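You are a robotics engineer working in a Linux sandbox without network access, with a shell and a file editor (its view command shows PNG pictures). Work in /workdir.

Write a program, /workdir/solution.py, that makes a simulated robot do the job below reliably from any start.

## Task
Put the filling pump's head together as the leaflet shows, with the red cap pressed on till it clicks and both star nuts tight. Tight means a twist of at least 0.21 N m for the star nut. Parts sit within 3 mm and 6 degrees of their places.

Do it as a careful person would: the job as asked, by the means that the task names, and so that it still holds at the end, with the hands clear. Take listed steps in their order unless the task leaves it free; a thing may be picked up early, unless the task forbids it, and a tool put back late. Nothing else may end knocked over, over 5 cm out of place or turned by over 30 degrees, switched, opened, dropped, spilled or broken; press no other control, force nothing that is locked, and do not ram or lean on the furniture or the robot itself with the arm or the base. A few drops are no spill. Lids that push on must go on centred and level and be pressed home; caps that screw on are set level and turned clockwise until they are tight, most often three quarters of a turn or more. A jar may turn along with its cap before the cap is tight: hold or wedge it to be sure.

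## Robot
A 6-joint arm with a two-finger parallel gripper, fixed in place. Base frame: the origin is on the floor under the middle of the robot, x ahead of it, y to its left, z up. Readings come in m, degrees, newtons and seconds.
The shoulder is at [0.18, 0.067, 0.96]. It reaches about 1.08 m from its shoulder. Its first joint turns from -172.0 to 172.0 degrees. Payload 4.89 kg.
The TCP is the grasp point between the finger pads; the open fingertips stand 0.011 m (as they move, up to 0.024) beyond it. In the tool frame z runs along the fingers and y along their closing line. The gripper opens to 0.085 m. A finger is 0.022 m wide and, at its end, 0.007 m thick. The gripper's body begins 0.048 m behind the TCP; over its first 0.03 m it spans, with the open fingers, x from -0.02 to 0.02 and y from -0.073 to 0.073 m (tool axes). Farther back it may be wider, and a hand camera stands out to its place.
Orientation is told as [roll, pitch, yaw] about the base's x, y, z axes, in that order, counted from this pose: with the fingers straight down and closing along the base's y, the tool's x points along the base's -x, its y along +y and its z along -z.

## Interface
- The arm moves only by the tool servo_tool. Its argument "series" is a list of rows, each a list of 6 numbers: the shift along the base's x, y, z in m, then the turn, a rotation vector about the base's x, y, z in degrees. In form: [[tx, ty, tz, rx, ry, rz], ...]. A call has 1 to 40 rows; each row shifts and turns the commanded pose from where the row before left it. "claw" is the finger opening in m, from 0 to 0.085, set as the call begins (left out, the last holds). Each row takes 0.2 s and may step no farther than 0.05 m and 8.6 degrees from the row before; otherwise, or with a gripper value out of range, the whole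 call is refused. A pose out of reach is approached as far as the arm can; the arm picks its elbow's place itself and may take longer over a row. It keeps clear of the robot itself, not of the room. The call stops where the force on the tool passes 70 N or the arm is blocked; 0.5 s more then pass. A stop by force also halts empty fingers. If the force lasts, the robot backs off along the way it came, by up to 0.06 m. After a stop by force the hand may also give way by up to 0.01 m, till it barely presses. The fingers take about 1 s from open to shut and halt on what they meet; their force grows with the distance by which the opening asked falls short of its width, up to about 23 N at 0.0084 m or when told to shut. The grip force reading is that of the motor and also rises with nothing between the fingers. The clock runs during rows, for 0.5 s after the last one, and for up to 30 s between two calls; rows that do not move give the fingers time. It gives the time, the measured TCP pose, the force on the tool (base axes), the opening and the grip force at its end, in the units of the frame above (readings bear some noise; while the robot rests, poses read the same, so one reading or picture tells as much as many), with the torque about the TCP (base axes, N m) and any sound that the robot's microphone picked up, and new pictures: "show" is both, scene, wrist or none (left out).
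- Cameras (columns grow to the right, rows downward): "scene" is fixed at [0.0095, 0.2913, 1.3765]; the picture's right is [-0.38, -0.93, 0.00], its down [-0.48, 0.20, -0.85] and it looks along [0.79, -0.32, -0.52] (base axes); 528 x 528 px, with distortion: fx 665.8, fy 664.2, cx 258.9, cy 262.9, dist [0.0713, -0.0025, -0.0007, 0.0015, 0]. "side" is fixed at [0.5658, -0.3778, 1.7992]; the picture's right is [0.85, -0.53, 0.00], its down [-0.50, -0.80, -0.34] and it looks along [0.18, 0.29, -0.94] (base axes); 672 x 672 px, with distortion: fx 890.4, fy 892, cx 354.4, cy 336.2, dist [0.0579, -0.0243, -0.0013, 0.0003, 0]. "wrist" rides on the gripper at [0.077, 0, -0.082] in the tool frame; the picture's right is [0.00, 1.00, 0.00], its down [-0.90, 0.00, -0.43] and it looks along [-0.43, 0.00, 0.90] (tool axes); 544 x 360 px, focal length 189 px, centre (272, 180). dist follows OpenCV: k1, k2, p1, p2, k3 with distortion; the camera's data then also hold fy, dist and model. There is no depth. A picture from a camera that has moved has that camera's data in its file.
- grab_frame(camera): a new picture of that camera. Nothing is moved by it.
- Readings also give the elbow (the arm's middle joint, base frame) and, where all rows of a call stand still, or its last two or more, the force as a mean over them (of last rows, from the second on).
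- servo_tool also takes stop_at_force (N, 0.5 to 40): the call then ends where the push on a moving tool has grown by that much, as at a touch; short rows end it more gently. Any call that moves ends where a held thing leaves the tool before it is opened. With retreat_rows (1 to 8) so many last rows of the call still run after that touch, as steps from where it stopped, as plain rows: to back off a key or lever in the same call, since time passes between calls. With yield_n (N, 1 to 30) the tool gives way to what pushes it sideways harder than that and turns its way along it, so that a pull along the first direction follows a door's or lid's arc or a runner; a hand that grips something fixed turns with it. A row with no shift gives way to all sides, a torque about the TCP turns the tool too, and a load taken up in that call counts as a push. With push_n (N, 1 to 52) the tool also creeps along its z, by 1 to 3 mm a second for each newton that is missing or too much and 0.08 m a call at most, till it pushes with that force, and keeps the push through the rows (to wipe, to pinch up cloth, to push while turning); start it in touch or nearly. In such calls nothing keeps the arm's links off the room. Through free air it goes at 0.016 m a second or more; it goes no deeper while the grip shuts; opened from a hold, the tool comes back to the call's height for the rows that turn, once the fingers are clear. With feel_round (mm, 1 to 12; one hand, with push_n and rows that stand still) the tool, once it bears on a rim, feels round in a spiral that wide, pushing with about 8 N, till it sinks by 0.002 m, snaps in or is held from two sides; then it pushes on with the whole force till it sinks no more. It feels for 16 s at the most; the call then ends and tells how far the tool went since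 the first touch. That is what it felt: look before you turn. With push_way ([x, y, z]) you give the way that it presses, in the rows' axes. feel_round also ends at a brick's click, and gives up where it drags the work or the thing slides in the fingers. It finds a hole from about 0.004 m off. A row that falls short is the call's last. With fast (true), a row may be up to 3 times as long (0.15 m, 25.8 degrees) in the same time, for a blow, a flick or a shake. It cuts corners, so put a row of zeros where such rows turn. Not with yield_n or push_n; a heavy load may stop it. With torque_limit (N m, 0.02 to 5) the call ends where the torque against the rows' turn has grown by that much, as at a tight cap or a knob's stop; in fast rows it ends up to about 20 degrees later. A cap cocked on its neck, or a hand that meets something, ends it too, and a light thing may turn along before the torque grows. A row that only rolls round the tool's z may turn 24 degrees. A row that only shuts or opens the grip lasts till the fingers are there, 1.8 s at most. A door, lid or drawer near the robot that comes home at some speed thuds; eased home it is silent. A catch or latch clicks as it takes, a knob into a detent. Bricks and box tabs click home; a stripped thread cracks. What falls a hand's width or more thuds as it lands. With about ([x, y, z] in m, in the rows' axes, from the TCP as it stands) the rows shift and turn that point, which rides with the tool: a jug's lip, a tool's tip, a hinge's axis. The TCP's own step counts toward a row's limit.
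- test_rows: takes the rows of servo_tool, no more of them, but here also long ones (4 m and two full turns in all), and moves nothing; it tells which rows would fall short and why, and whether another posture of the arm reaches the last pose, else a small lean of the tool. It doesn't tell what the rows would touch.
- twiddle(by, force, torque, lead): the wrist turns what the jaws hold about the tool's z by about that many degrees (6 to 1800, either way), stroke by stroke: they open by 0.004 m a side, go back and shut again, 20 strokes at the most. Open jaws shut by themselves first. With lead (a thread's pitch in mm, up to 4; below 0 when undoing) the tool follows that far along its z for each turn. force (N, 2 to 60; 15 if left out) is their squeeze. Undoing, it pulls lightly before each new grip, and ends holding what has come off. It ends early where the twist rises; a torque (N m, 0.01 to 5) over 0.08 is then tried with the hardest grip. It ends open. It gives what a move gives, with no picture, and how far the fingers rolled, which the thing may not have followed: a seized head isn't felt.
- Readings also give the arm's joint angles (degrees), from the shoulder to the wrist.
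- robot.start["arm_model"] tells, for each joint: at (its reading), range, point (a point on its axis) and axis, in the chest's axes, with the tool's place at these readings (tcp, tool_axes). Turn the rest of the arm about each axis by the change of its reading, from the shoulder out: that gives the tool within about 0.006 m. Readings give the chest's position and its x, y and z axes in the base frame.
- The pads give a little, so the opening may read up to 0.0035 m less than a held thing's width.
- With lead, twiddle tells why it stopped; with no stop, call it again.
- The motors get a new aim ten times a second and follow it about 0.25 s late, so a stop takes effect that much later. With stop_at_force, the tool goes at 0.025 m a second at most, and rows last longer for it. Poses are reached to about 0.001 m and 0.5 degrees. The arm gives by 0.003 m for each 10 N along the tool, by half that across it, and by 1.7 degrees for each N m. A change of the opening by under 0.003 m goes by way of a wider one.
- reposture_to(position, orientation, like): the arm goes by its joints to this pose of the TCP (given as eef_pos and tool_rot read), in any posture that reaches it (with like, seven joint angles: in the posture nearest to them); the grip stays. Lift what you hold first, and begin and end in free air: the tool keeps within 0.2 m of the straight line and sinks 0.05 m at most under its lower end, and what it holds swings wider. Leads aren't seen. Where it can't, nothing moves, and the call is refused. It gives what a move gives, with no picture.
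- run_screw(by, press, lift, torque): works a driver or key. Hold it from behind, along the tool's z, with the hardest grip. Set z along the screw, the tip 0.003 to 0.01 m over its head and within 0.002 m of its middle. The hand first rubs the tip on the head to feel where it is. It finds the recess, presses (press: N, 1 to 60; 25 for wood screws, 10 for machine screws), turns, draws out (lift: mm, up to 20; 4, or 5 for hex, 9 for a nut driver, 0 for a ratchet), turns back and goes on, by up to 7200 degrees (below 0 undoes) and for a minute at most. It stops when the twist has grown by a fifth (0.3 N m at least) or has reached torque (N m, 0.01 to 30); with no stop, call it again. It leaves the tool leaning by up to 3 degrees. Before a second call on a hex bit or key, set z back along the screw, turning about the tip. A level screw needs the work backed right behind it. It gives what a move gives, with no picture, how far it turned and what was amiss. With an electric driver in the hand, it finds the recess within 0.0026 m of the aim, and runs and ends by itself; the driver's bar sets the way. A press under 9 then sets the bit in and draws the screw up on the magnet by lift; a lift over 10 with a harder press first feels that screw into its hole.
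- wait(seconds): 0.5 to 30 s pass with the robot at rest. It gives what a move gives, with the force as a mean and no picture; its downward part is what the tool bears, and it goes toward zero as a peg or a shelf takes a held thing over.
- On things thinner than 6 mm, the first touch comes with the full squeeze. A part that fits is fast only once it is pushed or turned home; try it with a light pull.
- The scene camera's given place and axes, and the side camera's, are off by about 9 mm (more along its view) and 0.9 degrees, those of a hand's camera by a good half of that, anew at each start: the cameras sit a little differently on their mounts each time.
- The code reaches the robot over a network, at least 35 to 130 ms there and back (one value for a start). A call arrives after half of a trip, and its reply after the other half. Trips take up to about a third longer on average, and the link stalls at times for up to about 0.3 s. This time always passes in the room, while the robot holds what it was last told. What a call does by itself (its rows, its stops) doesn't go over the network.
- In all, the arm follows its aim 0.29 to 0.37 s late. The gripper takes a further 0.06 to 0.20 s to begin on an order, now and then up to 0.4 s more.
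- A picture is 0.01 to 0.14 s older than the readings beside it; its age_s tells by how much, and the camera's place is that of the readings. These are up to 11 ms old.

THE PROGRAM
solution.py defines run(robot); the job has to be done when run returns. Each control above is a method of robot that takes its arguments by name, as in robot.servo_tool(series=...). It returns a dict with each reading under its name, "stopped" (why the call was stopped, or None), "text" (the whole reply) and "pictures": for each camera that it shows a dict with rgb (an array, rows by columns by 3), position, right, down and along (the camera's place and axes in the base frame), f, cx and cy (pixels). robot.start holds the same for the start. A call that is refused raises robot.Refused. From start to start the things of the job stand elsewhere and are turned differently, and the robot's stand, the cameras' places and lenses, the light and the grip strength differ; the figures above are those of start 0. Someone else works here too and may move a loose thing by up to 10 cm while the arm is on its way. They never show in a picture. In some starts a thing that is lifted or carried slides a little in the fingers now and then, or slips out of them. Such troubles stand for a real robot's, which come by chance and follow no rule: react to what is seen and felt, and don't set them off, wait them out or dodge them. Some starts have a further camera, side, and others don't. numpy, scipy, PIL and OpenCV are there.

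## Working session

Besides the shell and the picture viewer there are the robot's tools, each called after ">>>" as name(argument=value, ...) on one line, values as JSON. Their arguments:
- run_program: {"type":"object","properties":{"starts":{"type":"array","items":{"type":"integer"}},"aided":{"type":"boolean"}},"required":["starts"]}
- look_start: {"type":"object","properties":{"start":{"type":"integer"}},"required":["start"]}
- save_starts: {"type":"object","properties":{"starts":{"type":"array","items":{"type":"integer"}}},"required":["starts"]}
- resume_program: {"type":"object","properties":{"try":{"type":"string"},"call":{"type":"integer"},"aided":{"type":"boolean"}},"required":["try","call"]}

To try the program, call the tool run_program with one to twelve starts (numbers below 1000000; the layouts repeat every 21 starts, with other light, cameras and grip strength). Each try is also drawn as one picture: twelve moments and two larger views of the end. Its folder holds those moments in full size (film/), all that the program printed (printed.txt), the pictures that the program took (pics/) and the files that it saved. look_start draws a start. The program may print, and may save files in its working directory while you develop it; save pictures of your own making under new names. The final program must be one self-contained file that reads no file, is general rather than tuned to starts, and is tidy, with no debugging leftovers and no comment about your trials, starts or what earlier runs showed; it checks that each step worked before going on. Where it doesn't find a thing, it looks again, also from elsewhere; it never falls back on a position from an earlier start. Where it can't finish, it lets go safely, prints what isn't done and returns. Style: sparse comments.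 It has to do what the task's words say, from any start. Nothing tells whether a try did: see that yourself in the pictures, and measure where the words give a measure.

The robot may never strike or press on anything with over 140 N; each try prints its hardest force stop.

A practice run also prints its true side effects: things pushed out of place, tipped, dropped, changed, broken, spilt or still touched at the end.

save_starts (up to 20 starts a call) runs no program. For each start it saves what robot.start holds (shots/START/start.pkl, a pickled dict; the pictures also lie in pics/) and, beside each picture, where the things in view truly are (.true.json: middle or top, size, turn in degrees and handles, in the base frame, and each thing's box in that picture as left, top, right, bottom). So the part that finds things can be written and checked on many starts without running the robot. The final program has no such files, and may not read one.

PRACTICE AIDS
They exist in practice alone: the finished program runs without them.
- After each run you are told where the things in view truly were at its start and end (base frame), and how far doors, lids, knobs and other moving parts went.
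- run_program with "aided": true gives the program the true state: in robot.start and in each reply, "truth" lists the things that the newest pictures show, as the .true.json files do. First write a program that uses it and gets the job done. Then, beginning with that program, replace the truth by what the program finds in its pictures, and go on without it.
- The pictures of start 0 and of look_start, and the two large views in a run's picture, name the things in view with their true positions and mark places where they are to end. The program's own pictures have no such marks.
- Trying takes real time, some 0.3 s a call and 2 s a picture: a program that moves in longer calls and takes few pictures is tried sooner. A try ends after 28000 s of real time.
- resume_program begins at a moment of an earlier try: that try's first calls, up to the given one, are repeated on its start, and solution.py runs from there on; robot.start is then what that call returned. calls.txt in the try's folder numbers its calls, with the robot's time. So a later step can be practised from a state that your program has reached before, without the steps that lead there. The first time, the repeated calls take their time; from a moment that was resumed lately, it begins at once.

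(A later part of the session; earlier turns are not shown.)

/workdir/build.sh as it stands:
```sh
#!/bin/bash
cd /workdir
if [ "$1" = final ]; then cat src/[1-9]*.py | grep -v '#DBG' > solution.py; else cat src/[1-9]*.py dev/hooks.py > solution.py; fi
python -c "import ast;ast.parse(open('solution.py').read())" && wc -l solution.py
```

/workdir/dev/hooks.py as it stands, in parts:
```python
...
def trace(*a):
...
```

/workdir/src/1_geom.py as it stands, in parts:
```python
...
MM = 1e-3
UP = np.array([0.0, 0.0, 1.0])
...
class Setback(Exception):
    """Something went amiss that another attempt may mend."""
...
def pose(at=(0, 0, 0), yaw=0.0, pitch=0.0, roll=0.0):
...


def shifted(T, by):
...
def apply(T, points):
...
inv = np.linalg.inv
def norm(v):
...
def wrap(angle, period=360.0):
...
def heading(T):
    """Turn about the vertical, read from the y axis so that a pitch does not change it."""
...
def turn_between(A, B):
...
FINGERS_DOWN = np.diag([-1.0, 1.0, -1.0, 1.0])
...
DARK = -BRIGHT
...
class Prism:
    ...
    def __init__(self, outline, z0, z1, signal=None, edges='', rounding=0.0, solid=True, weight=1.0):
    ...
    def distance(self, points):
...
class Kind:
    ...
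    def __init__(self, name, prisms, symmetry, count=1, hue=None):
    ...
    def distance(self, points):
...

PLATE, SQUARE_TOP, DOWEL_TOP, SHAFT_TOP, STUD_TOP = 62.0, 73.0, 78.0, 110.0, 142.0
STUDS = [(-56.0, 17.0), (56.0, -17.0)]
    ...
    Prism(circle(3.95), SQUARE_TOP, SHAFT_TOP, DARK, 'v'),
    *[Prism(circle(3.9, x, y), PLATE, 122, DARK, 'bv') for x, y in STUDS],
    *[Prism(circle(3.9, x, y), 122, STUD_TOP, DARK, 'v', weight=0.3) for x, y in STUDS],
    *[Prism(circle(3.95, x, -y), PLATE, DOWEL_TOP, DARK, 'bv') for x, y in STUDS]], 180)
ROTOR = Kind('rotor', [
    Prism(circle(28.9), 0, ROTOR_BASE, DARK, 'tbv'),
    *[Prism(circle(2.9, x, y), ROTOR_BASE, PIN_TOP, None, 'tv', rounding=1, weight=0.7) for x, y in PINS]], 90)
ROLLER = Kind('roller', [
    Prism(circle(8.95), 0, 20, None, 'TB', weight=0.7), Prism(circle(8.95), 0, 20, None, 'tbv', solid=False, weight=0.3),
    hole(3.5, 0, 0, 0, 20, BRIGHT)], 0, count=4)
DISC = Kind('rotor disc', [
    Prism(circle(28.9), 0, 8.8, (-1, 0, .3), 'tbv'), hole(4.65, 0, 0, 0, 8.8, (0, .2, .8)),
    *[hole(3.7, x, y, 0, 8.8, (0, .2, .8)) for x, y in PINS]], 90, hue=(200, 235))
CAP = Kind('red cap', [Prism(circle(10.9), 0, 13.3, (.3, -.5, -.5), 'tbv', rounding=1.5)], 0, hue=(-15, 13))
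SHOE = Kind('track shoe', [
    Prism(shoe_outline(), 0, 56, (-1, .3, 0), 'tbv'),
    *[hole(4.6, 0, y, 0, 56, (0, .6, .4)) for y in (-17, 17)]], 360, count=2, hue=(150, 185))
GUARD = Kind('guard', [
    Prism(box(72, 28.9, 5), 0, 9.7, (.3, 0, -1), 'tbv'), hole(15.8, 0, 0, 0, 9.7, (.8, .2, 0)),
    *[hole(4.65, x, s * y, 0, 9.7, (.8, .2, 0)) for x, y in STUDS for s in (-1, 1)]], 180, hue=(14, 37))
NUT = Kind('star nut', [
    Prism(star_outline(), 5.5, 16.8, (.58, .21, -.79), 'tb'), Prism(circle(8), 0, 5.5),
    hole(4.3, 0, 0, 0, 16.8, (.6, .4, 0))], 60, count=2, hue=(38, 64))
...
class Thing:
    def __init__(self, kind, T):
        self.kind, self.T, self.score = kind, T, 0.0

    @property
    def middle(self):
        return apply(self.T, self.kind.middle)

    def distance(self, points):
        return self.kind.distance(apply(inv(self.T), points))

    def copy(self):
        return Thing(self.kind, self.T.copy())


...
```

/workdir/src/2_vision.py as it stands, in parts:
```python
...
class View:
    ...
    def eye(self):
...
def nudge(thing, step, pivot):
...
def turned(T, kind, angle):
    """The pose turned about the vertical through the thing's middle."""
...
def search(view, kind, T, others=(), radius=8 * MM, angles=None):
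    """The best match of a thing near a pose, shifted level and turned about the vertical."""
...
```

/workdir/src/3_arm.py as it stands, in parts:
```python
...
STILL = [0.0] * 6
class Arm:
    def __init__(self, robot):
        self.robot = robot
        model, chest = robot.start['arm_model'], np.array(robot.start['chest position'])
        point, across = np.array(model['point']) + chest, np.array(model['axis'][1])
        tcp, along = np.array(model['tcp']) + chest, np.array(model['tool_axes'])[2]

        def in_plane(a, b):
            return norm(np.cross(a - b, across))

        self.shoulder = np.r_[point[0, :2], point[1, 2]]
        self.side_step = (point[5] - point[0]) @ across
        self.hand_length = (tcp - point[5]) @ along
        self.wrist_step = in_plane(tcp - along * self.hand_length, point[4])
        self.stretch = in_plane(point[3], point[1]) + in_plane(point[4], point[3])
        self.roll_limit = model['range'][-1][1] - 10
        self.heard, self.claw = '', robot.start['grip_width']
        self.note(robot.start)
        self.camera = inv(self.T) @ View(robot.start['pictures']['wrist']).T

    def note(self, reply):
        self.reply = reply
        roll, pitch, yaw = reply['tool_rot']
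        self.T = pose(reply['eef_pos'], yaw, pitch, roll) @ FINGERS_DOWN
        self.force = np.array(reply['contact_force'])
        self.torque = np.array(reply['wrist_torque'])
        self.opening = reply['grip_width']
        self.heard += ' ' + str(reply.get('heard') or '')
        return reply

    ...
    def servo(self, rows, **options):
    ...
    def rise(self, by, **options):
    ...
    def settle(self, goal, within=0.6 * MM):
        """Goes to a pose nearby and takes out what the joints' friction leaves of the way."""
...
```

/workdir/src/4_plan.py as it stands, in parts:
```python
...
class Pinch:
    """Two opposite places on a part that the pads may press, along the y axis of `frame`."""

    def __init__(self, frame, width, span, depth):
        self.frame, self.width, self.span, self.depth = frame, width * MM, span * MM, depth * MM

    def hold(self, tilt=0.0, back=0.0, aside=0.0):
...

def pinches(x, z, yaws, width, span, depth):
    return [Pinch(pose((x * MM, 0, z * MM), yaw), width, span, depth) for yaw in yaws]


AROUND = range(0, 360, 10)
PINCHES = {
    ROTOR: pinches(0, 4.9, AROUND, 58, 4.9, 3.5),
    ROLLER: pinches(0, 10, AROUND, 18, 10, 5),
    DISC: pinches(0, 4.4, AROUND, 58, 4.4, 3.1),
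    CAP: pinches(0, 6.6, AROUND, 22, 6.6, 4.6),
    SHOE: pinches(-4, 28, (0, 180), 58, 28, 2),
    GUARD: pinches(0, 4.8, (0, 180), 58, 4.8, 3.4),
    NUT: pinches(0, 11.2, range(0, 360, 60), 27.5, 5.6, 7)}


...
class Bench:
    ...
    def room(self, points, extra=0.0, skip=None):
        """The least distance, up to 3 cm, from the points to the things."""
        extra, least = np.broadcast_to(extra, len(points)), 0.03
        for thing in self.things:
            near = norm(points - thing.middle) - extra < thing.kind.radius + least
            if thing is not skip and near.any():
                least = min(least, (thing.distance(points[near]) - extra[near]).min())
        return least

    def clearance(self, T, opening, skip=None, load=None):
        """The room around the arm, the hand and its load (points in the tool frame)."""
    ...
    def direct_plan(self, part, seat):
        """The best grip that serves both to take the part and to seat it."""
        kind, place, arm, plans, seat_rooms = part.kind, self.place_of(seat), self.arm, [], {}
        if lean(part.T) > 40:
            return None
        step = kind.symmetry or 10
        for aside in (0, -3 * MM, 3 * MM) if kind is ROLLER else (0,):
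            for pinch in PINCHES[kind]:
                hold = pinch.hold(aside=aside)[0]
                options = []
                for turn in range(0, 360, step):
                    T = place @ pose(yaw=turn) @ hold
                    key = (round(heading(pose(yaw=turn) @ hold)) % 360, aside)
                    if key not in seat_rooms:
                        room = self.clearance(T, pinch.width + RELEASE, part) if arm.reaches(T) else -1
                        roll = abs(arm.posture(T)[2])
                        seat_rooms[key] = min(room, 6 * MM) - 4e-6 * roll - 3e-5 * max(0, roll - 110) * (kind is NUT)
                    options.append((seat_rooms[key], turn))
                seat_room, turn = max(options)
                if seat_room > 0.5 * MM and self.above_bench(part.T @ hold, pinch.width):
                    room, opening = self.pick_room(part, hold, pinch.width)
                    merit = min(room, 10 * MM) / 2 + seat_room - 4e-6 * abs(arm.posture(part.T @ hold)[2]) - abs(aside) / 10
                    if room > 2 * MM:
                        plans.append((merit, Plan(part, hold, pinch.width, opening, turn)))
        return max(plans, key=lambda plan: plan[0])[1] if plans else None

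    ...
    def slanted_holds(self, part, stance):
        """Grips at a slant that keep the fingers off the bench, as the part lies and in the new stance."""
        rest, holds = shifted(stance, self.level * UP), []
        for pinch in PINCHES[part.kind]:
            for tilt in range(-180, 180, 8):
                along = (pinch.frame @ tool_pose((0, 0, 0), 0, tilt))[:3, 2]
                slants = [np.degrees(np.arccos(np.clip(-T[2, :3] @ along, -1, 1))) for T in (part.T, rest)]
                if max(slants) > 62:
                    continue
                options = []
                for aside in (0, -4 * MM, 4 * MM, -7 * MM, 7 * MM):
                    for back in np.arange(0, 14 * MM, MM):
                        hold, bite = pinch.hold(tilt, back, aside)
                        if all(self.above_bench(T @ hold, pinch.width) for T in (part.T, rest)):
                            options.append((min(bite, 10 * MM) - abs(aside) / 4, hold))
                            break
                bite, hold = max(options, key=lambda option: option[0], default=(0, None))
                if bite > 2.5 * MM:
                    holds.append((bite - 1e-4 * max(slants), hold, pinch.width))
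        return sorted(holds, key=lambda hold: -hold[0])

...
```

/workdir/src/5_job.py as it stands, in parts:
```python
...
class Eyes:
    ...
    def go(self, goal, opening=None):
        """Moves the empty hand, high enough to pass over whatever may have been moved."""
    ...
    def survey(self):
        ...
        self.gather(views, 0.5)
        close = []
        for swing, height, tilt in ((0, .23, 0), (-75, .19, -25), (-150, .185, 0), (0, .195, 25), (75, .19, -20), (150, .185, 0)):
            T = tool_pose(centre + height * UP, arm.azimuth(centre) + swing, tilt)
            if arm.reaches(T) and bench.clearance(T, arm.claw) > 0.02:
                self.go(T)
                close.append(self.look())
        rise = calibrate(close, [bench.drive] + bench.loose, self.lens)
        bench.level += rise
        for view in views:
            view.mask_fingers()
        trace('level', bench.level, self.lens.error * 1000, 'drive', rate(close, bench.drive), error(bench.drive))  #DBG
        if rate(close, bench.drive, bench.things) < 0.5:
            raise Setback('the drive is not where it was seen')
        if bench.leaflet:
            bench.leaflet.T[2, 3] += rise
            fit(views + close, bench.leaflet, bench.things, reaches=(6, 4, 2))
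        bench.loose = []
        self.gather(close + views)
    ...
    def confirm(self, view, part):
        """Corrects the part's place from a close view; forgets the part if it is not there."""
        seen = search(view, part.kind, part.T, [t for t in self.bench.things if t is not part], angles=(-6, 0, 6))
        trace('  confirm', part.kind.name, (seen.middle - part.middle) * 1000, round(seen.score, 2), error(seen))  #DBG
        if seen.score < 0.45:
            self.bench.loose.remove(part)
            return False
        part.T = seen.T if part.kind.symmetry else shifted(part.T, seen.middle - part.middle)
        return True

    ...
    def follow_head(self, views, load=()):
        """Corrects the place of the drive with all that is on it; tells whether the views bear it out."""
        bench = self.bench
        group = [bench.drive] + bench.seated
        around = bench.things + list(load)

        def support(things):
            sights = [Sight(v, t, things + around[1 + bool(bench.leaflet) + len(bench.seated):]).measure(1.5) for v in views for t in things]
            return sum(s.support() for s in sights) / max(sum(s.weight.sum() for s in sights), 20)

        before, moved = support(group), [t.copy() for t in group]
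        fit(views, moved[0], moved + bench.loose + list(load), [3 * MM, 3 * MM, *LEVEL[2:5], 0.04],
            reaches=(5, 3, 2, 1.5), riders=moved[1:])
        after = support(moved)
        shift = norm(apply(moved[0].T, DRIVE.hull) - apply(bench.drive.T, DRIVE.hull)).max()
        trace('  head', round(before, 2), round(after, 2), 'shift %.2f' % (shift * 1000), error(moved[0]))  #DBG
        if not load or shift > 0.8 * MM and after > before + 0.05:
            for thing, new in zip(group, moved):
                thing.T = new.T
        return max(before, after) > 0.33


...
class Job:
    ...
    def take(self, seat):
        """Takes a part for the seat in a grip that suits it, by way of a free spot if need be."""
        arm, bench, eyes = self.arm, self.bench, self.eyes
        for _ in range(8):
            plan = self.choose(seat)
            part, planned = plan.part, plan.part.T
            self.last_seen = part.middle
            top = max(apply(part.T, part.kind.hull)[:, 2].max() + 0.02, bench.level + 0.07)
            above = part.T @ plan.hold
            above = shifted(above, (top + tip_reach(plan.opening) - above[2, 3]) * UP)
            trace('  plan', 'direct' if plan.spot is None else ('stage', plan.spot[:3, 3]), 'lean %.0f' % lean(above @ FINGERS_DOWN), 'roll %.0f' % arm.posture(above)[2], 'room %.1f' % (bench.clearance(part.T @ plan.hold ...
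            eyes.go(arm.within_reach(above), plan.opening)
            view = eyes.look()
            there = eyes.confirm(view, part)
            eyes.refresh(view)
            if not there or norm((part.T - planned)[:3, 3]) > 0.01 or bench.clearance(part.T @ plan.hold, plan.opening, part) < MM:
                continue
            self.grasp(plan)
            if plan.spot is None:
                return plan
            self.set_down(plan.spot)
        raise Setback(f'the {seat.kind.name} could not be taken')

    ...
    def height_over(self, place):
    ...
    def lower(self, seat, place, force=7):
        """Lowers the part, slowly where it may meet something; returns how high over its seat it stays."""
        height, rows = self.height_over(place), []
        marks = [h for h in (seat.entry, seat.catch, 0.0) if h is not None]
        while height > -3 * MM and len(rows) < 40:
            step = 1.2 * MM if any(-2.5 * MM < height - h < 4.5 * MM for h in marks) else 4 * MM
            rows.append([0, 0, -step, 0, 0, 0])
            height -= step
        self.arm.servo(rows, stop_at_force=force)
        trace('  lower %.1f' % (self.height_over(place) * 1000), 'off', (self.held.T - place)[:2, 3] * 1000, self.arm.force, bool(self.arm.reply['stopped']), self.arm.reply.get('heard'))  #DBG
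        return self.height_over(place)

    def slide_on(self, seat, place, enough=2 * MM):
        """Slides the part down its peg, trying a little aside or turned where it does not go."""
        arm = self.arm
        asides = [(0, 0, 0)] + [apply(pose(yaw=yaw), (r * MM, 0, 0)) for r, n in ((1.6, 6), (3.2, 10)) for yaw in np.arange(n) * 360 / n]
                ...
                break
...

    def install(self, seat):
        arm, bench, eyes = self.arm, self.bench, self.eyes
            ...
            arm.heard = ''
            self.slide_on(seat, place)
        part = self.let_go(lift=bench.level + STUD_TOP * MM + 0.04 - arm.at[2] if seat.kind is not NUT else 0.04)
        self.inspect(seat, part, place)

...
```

View /workdir/v.png

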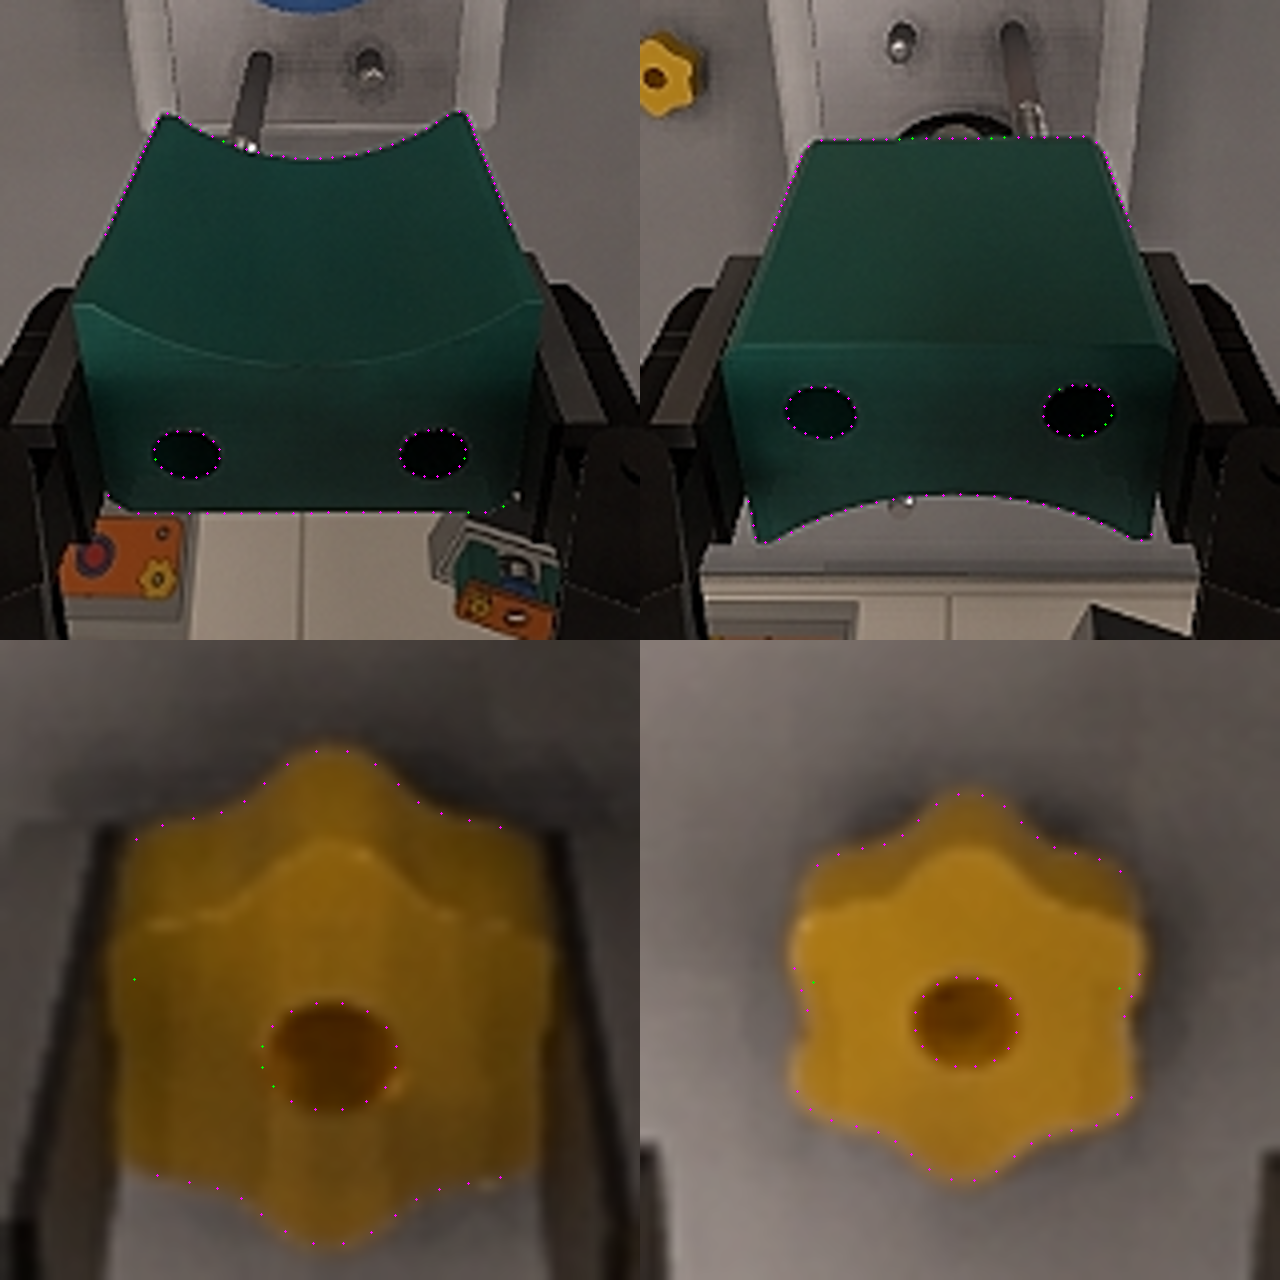

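```bash
cd /workdir && python - <<'E'
def sub(p,*pairs):
    s=open(p).read()
    for a,b in pairs:
        assert a in s,(p,a); s=s.replace(a,b)
    open(p,'w').write(s)
sub('src/3_arm.py',
("self.heard, self.claw = '', robot.start['grip_width']","self.heard, self.claw, self.bias = '', robot.start['grip_width'], np.zeros(3)"),
("self.T = pose(reply['eef_pos'], yaw, pitch, roll) @ FINGERS_DOWN","self.T = pose(self.bias + reply['eef_pos'], yaw, pitch, roll) @ FINGERS_DOWN"),
("    @property\n    def at(self):",'''    def agree_with(self, views):
        """Takes out the steady level offset between the tool's readings and the camera's."""
        terms = np.vstack([np.c_[np.eye(3)[:, :2], v.tool[:3, :3]] for v in views])
        gaps = np.concatenate([(v.given - v.tool)[:3, 3] for v in views])
        self.bias[:2] += np.clip(np.linalg.lstsq(terms, gaps, rcond=None)[0][:2], -2 * MM, 2 * MM)
        self.note(self.reply)

    @property
    def at(self):'''))
sub('src/4_plan.py',
("""    def __init__(self, frame, width, span, depth):
        self.frame, self.width, self.span, self.depth = frame, width * MM, span * MM, depth * MM
""","""    def __init__(self, frame, width, span, depth, cost):
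        self.frame, self.width, self.span, self.depth, self.cost = frame, width * MM, span * MM, depth * MM, cost * MM
"""),
("""def pinches(x, z, yaws, width, span, depth):
    return [Pinch(pose((x * MM, 0, z * MM), yaw), width, span, depth) for yaw in yaws]
""","""def pinches(at, yaws, width, span, depth, cost=0, roll=0):
    return [Pinch(pose(np.array(at) * MM, roll=roll) @ pose(yaw=yaw), width, span, depth, cost) for yaw in yaws]
"""),
("""    ROTOR: pinches(0, 4.9, AROUND, 58, 4.9, 3.5),
    ROLLER: pinches(0, 10, AROUND, 18, 10, 5),
    DISC: pinches(0, 4.4, AROUND, 58, 4.4, 3.1),
    CAP: pinches(0, 6.6, AROUND, 22, 6.6, 4.6),
    SHOE: pinches(-4, 28, (0, 180), 58, 28, 2),
    GUARD: pinches(0, 4.8, (0, 180), 58, 4.8, 3.4),
    NUT: pinches(0, 11.2, range(0, 360, 60), 27.5, 5.6, 7)}
""","""    ROTOR: pinches((0, 0, 4.9), AROUND, 58, 4.9, 3.5),
    ROLLER: pinches((0, 0, 10), AROUND, 18, 10, 5),
    DISC: pinches((0, 0, 4.4), AROUND, 58, 4.4, 3.1),
    CAP: pinches((0, 0, 6.6), AROUND, 22, 6.6, 4.6),
    SHOE: pinches((-4, 0, 28), (0, 180), 58, 28, 2) + pinches((-4, 0, 42), (0, 180), 58, 14, 2, 2),
    GUARD: sum((pinches((0, y, 4.8), (0, 180), 17.4, 4.8, 3.4, 3) for y in (-20.3, 20.3)),
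               pinches((0, 0, 4.8), (0, 180), 58, 4.8, 3.4)),
    NUT: pinches((0, 0, 11.2), range(0, 360, 60), 27.5, 5.6, 7)}
"""),
("key = (round(heading(pose(yaw=turn) @ hold)) % 360, aside)","key = tuple(np.round(pose(yaw=turn) @ hold, 4).ravel() + 0.0)"),
(" - abs(aside) / 10\n"," - abs(aside) / 10 - pinch.cost\n"),
("holds.append((bite - 1e-4 * max(slants), hold","holds.append((bite - 1e-4 * max(slants) - pinch.cost, hold"),
("                least = min(least, (thing.distance(points[near]) - extra[near]).min())\n","                least = min(least, (thing.distance(points[near]) - extra[near]).min() - 4 * MM * (thing is self.leaflet))\n"))
sub('src/5_job.py',
("        bench.level += rise\n","        bench.level += rise\n        arm.agree_with(close)\n"),
("""        seen = search(view, part.kind, part.T, [t for t in self.bench.things if t is not part], angles=(-6, 0, 6))
""","""        seen = search(view, part.kind, part.T, [t for t in self.bench.things if t is not part])
"""),
("""        part.T = seen.T if part.kind.symmetry else shifted(part.T, seen.middle - part.middle)
""","""        turn = wrap(turn_between(part.T, seen.T)[2], part.kind.symmetry) if part.kind.symmetry else 0
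        part.T = shifted(turned(part.T, part.kind, turn), seen.middle - part.middle)
"""),
("if not there or norm((part.T - planned)[:3, 3]) > 0.01 or bench.clearance(part.T @ plan.hold, plan.opening, part) < MM:","if not there or norm((part.T - planned)[:3, 3]) > 0.01 or norm(turn_between(planned, part.T)) > 10:\n                continue\n            if bench.clearance(part.T @ plan.hold, plan.opening, part) < MM:"),
("""        if not load or shift > 0.8 * MM and after > before + 0.05:
            for thing, new in zip(group, moved):
                thing.T = new.T
""","""        share = 1.0 if shift > 0.8 * MM and after > before + 0.05 else 0.4
        step = share * np.r_[moved[0].middle - bench.drive.middle, np.radians(turn_between(bench.drive.T, moved[0].T))]
        for thing, pivot in [(t, bench.drive.middle) for t in group]:
            nudge(thing, step, pivot)
"""))
s=open('src/5_job.py').read()
a=s.index("    def slide_on"); b=s.index("    def install")
s=s[:a]+'''    def feel(self, place, radius):
        self.arm.servo([STILL] * 3, push_n=8, feel_round=radius)
        trace('  feel %.1f' % (self.height_over(place) * 1000), 'off', (self.held.T - place)[:2, 3] * 1000, self.arm.force, self.arm.reply['t'], self.arm.reply['stopped'], [l for l in self.arm.reply['text'].split('\\n') if 'felt' in l or 'feel' in l])  #DBG
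        return self.height_over(place)

    def slide_on(self, seat, place, enough=2 * MM):
        """Slides the part down its peg, feeling round or turning it a little where it does not go."""
        arm, turns = self.arm, [2.5, -2.5, 5, -5, 7.5, -7.5]
        arm.settle(shifted(place, (seat.entry + 2.5 * MM) * UP) @ inv(self.in_hand))
        height, stuck = self.lower(seat, place), 0
        while height > enough:
            before = height
            if stuck and seat.catch and abs(height - seat.catch) < 4 * MM and turns:
                pivot, T = apply(self.held.T, seat.pivot), shifted(self.held.T, 2.5 * MM * UP)
                turn = pose(pivot, turns.pop(0) + wrap(heading(place) - heading(T))) @ pose(-pivot)
                arm.settle(turn @ T @ inv(self.in_hand))
                height = self.lower(seat, place)
            elif stuck < 2:
                height = self.feel(place, 2.5 + 2 * stuck)
            else:
                arm.rise(seat.entry - height + 0.01)
                raise Setback(f'{seat.name} does not go down its peg')
            stuck = stuck + 1 if height > before - 2 * MM else 0

    def press_home(self, place):
        arm = self.arm
        for force in (12, 18):
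            if 'snap' not in arm.heard:
                arm.servo([[0, 0, -0.7 * MM, 0, 0, 0]] * 16, stop_at_force=force)
                trace('  press', force, self.height_over(place) * 1000, arm.force, arm.reply['stopped'], arm.heard.split())  #DBG

'''+s[b:]
s=s.replace("""            self.slide_on(seat, place)
""","""            self.slide_on(seat, place, 3.5 * MM if seat.kind is CAP else 2 * MM)
        if seat.kind is CAP:
            self.press_home(place)
""")
s=s.replace("        marks = [h for h in (seat.entry, seat.catch, 0.0) if h is not None]\n","        marks = [h for h in (seat.entry, seat.catch, THREAD_END * MM + self.bench.level - place[2, 3], 0.0) if h is not None]\n")
open('src/5_job.py','w').write(s)
sub('src/1_geom.py',("PLATE, SQUARE_TOP, DOWEL_TOP, SHAFT_TOP, STUD_TOP = 62.0, 73.0, 78.0, 110.0, 142.0","PLATE, SQUARE_TOP, DOWEL_TOP, SHAFT_TOP, THREAD_END, STUD_TOP = 62.0, 73.0, 78.0, 110.0, 122.0, 142.0"),("PLATE, 122, DARK","PLATE, THREAD_END, DARK"),("x, y), 122, STUD_TOP","x, y), THREAD_END, STUD_TOP"))
E
cat > dev/sub.py <<'E'
def sub(p,*pairs):
    p='/workdir/src/'+p; s=open(p).read()
    for a,b in pairs:
        assert a in s,(p,a); s=s.replace(a,b)
    open(p,'w').write(s)
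def between(p,a,b,new):
    p='/workdir/src/'+p; s=open(p).read(); i=s.index(a); j=s.index(b,i+1) if b else len(s)
    open(p,'w').write(s[:i]+new+s[j:])
E
./build.sh
```

```text
1546 solution.py
```

>>> run_program(starts=[9,17,2], aided=true)

```text
start 9: the program ran to its end; ended at 506 s after 243 calls; force stops 0; side effects: none; picture: runs/009_start9/film.png
truly, at the start (base frame, m): pump drive middle [0.448, -0.492, 0.811], turned 177.0 degrees; pump rotor middle [0.573, -0.301, 0.759], turned -145.0 degrees; pump roller middle [0.348, -0.327, 0.75], turned 70.0 degrees; pump roller middle [0.332, -0.716, 0.75], turned -28.0 degrees; pump roller middle [0.3, -0.411, 0.75], turned -52.0 degrees; pump roller middle [0.506, -0.336, 0.75], turned -106.0 degrees; rotor disc middle [0.419, -0.289, 0.744], turned -135.0 degrees; track shoe middle [0.285, -0.787, 0.768], turned -15.0 degrees; track shoe middle [0.497, -0.747, 0.768], turned -172.0 degrees; rotor guard middle [0.301, -0.513, 0.745], turned -87.0 degrees; retaining cap middle [0.412, -0.742, 0.747], turned 144.0 degrees; star nut middle [0.361, -0.66, 0.748], turned 110.0 degrees; star nut middle [0.418, -0.608, 0.748], turned -131.0 degrees; blue source line middle [0.605, -0.065, 0.743]; blue line plug middle [0.732, -0.087, 0.746], turned -90.0 degrees
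truly, at the end (base frame, m): pump drive middle [0.448, -0.492, 0.811], turned 177.0 degrees; pump rotor middle [0.448, -0.492, 0.821], turned 177.0 degrees; pump roller middle [0.428, -0.492, 0.822], turned 137.0 degrees; pump roller middle [0.447, -0.514, 0.822], turned -47.0 degrees; pump roller middle [0.45, -0.472, 0.822], turned -59.0 degrees; pump roller middle [0.469, -0.493, 0.822], turned -58.0 degrees; rotor disc middle [0.448, -0.493, 0.836], turned -93.0 degrees; track shoe middle [0.399, -0.489, 0.83], turned 177.0 degrees; track shoe middle [0.496, -0.495, 0.83], turned -3.0 degrees; rotor guard middle [0.32, -0.513, 0.745], turned -89.0 degrees; retaining cap middle [0.448, -0.492, 0.848], turned 151.0 degrees; star nut middle [0.361, -0.66, 0.748], turned 110.0 degrees; star nut middle [0.418, -0.608, 0.748], turned -131.0 degrees; pump leaflet middle [0.686, -0.581, 0.873], turned -89.0 degrees
Stopped: the guard did not come between the fingers. Not done: the guard, star nut 1, star nut 2

start 17: the program ran to its end; ended at 535 s after 242 calls; force stops 0; side effects: none; picture: runs/009_start17/film.png
truly, at the start (base frame, m): pump drive middle [0.646, -0.395, 0.811], turned 149.0 degrees; pump rotor middle [0.691, -0.199, 0.759], turned 9.0 degrees; pump roller middle [0.739, -0.31, 0.75], turned 84.0 degrees; pump roller middle [0.801, -0.247, 0.75], turned 113.0 degrees; pump roller middle [0.86, -0.265, 0.75], turned -3.0 degrees; pump roller middle [0.445, -0.4, 0.75], turned -62.0 degrees; rotor disc middle [0.767, -0.143, 0.744], turned 60.0 degrees; track shoe middle [0.801, -0.328, 0.768], turned 121.0 degrees; track shoe middle [0.536, -0.5, 0.768], turned -26.0 degrees; rotor guard middle [0.557, -0.261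, 0.745], turned 41.0 degrees; retaining cap middle [0.623, -0.536, 0.747], turned -45.0 degrees; star nut middle [0.39, -0.566, 0.748], turned -89.0 degrees; star nut middle [0.52, -0.668, 0.748], turned 77.0 degrees
truly, at the end (base frame, m): pump drive middle [0.646, -0.395, 0.811], turned 149.0 degrees; pump rotor middle [0.646, -0.395, 0.821], turned -34.0 degrees; pump roller middle [0.663, -0.406, 0.822], turned 89.0 degrees; pump roller middle [0.628, -0.384, 0.822], turned 105.0 degrees; pump roller middle [0.634, -0.413, 0.822], turned -108.0 degrees; pump roller middle [0.657, -0.378, 0.822], turned -114.0 degrees; rotor disc middle [0.646, -0.395, 0.836], turned -33.0 degrees; track shoe middle [0.604, -0.369, 0.83], turned 148.0 degrees; track shoe middle [0.687, -0.421, 0.83], turned -31.0 degrees; rotor guard middle [0.57, -0.275, 0.745], turned 41.0 degrees; retaining cap middle [0.646, -0.395, 0.848], turned -27.0 degrees; star nut middle [0.39, -0.566, 0.748], turned -89.0 degrees; star nut middle [0.52, -0.668, 0.748], turned 77.0 degrees; pump leaflet middle [0.795, -0.62, 0.873], turned -130.0 degrees
Stopped: the guard did not come between the fingers. Not done: the guard, star nut 1, star nut 2

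start 2: the program ran to its end; ended at 931 s after 254 calls; force stops 0; side effects: none; picture: runs/009_start2/film.png
truly, at the start (base frame, m): pump drive middle [0.52, -0.438, 0.811], turned -91.0 degrees; pump rotor middle [0.388, -0.212, 0.759], turned -53.0 degrees; pump roller middle [0.344, -0.426, 0.75], turned -127.0 degrees; pump roller middle [0.59, -0.561, 0.75], turned 10.0 degrees; pump roller middle [0.33, -0.628, 0.75], turned -28.0 degrees; pump roller middle [0.397, -0.444, 0.75], turned -38.0 degrees; rotor disc middle [0.654, -0.254, 0.744], turned 62.0 degrees; track shoe middle [0.617, -0.638, 0.768], turned 100.0 degrees; track shoe middle [0.616, -0.742, 0.768], turned -10.0 degrees; rotor guard middle [0.404, -0.568, 0.745], turned -92.0 degrees; retaining cap middle [0.441, -0.729, 0.747], turned 152.0 degrees; star nut middle [0.517, -0.656, 0.748], turned -26.0 degrees; star nut middle [0.518, -0.73, 0.748], turned 0.0 degrees; red source line middle [0.705, 0.024, 0.743]; blue source line middle [0.705, -0.065, 0.743]; red line plug middle [0.831, 0.003, 0.746], turned -90.0 degrees
truly, at the end (base frame, m): pump drive middle [0.52, -0.438, 0.811], turned -91.0 degrees; pump rotor middle [0.52, -0.438, 0.821], turned 0.0 degrees; pump roller middle [0.52, -0.458, 0.822], turned -148.0 degrees; pump roller middle [0.499, -0.437, 0.822], turned 79.0 degrees; pump roller middle [0.541, -0.438, 0.822], turned 46.0 degrees; pump roller middle [0.52, -0.417, 0.822], turned -63.0 degrees; rotor disc middle [0.52, -0.438, 0.836], turned 0.0 degrees; track shoe middle [0.519, -0.486, 0.83], turned -91.0 degrees; track shoe middle [0.52, -0.388, 0.83], turned 89.0 degrees; rotor guard middle [0.52, -0.438, 0.863],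 turned -91.0 degrees; retaining cap middle [0.52, -0.438, 0.848], turned 173.0 degrees; star nut middle [0.502, -0.493, 0.876], turned 175.0 degrees; star nut middle [0.538, -0.382, 0.876], turned -171.0 degrees; pump leaflet middle [0.784, -0.527, 0.873], turned -93.0 degrees
```

```bash
cd /workdir && wc -l src/*.py dev/*.py && cat build.sh && cut -c1-220 runs/009_start2/log.txt | grep -E "twiddle|feel|press|lower|SETBACK|SLID|!|stage|leaflet" | head -80
```

```text
   305 src/1_geom.py
   378 src/2_vision.py
   134 src/3_arm.py
   243 src/4_plan.py
   450 src/5_job.py
    12 dev/a1.py
     6 dev/a2.py
     8 dev/a3.py
    11 dev/a4.py
    13 dev/a5.py
     9 dev/a6.py
    14 dev/a7.py
    20 dev/base0.py
    22 dev/c1.py
    48 dev/c2.py
    10 dev/c3.py
    20 dev/d1.py
    32 dev/g1.py
   120 dev/g2.py
    22 dev/geo.py
    36 dev/hooks.py
    48 dev/lib.py
     8 dev/sub.py
    91 dev/x1.py
  2060 total
#!/bin/bash
cd /workdir
if [ "$1" = final ]; then cat src/[1-9]*.py | grep -v '#DBG' > solution.py; else cat src/[1-9]*.py dev/hooks.py > solution.py; fi
python -c "import ast;ast.parse(open('solution.py').read())" && wc -l solution.py
[12|5] leaflet [ 0.8  -0.53  0.86] -93.07566369325178 0.7701778382852887
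[50|22]     ! servo_tool 138.5 stopped in row 17: the held thing left the tool; the commanded pose is now the measured one None [0.5126, -0.4211, 0.9225] 0.0168 [-0.1, 1.4, 0.4]
[50|22] SETBACK the rotor slipped out of the fingers
[61|25]   SLID [-1.31 -0.08  0.15] [-0.02 -0.41 -4.18] 0.86
[66|25]   lower 0.2 off [0.14 0.38] [ 1.  -1.1  0.7] True None
[80|29]   lower 0.4 off [0.48 0.23] [-0.3 -0.1  1.1] True None
[93|32]   lower 26.3 off [ 0.67 -1.02] [0.5 0.  0. ] True None
[94|32]     ! servo_tool 236.7 stopped in row 3: it sank and bears again, or is held from two sides; the commanded pose is now the measured one None [0.4938, -0.4381, 0.8414] 0.0168 [2.8, 0.9, 1.0]
[94|32]   feel 0.1 off [-0.97 -0.35] [2.8 0.9 1. ] 236.7 stopped in row 3: it sank and bears again, or is held from two sides; the commanded pose is now the measured one []
[107|35]   lower 0.3 off [-0.09  0.12] [ 0.2 -0.6  1.5] True None
[122|38]   lower -0.1 off [0.32 0.77] [-0.1  0.2  0.6] True None
[134|41]   lower 0.2 off [ 0.02 -0.66] [-0.4  0.9  0.1] True None
[147|44]   lower 1.5 off [-0.54 -0.52] [ 0.2 -0.5  1.6] True None
[148|44]     ! servo_tool 352.8 stopped in row 9: the force on the tool changed by as much as was asked; the commanded pose now lies on the row's line, as far along as the tool got snap [0.5199, -0.4379, 0.8682] 0.022 [0
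[148|44]   press 12 0.20106007161801998 [ 0.7  0.1 -0.4] stopped in row 9: the force on the tool changed by as much as was asked; the commanded pose now lies on the row's line, as far along as the tool got ['snap']
[164|47]   lower 60.2 off [-0.49  0.3 ] [ 0.6 -0.1  0.4] True None
[165|47]     ! servo_tool 394.9 stopped in row 3: it sank and bears again, or is held from two sides; the commanded pose is now the measured one None [0.5185, -0.4888, 0.848] 0.0582 [0.0, 0.0, -1.4]
[165|47]   feel -0.1 off [0.02 1.06] [ 0.   0.  -1.4] 394.9 stopped in row 3: it sank and bears again, or is held from two sides; the commanded pose is now the measured one []
[168|48]   plan ('stage', array([ 0.61, -0.69,  0.74])) lean 12 roll -54 room 30.0
[189|51]   lower -0.1 off [ 0.19 -0.12] [0.3 0.5 0. ] True None
[201|54]   lower 4.3 off [-0.52  0.02] [ 0.  -0.4  0.1] True None
[202|54]     ! servo_tool 489.1 stopped in row 3: it sank and bears again, or is held from two sides; the commanded pose is now the measured one None [0.5203, -0.4386, 0.8785] 0.0582 [-0.6, 1.7, 1.5]
[202|54]   feel -0.1 off [-0.45 -1.6 ] [-0.6  1.7  1.5] 489.1 stopped in row 3: it sank and bears again, or is held from two sides; the commanded pose is now the measured one []
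[217|57]   lower 12.6 off [-0.05 -0.3 ] [0.1 0.4 0.2] True None
[218|57]   twiddle [1.07 1.44 9.89] {'t': 559.9, 'stopped': None, 'fingers rolled': 720.0, 'strokes': 5, 'heard': None, 'grip_width': 0.0422, 'mean force': [-0.01, 0.16, -0.04], 'wrist_torque': [0.03, 0.0, -0.01]}
[220|58]   twiddle [1.07 0.95 8.38] {'t': 613.2, 'stopped': None, 'fingers rolled': 720.0, 'strokes': 5, 'heard': None, 'grip_width': 0.0422, 'mean force': [-0.17, 0.26, 0.18], 'wrist_torque': [0.0, 0.0, -0.01]}
[222|59]   twiddle [0.85 1.27 6.19] {'t': 667.0, 'stopped': None, 'fingers rolled': 720.0, 'strokes': 5, 'heard': None, 'grip_width': 0.0422, 'mean force': [0.16, -0.29, 0.02], 'wrist_torque': [0.0, 0.01, -0.04]}
[224|60]     ! twiddle 702.9 the twist at the wrist rose to the torque asked for None [0.502, -0.4936, 0.9014] 0.0422 [-0.2, -0.4, -0.3]
[224|60]   twiddle [-0.3   0.92  5.39] {'t': 702.9, 'stopped': 'the twist at the wrist rose to the torque asked for', 'fingers rolled': 200.0, 'strokes': 4, 'heard': None, 'grip_width': 0.0422, 'mean force': [-0.1, 0.21,
[242|64]   lower 12.9 off [0.16 0.17] [-0.4  0.5  0.7] True None
[243|64]   twiddle [ 0.3   0.61 11.63] {'t': 787.8, 'stopped': None, 'fingers rolled': 720.0, 'strokes': 6, 'heard': None, 'grip_width': 0.0419, 'mean force': [0.06, -0.07, -0.05], 'wrist_torque': [0.01, 0.0, -0.02]}
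[245|65]   twiddle [-0.29  0.64 10.24] {'t': 842.4, 'stopped': None, 'fingers rolled': 720.0, 'strokes': 6, 'heard': None, 'grip_width': 0.0419, 'mean force': [0.21, -0.03, -0.02], 'wrist_torque': [0.02, 0.0, -0.01]}
[247|66]   twiddle [0.31 0.43 8.24] {'t': 898.0, 'stopped': None, 'fingers rolled': 720.0, 'strokes': 6, 'heard': None, 'grip_width': 0.0419, 'mean force': [-0.17, 0.28, 0.22], 'wrist_torque': [0.03, 0.02, -0.01]}
[249|67]     ! twiddle 924.9 the twist at the wrist rose to the torque asked for None [0.5378, -0.381, 0.9039] 0.0419 [0.7, 0.1, 0.0]
[249|67]   twiddle [-0.12  0.4   7.76] {'t': 924.9, 'stopped': 'the twist at the wrist rose to the torque asked for', 'fingers rolled': 189.0, 'strokes': 4, 'heard': None, 'grip_width': 0.0419, 'mean force': [-0.03, -0.1
```

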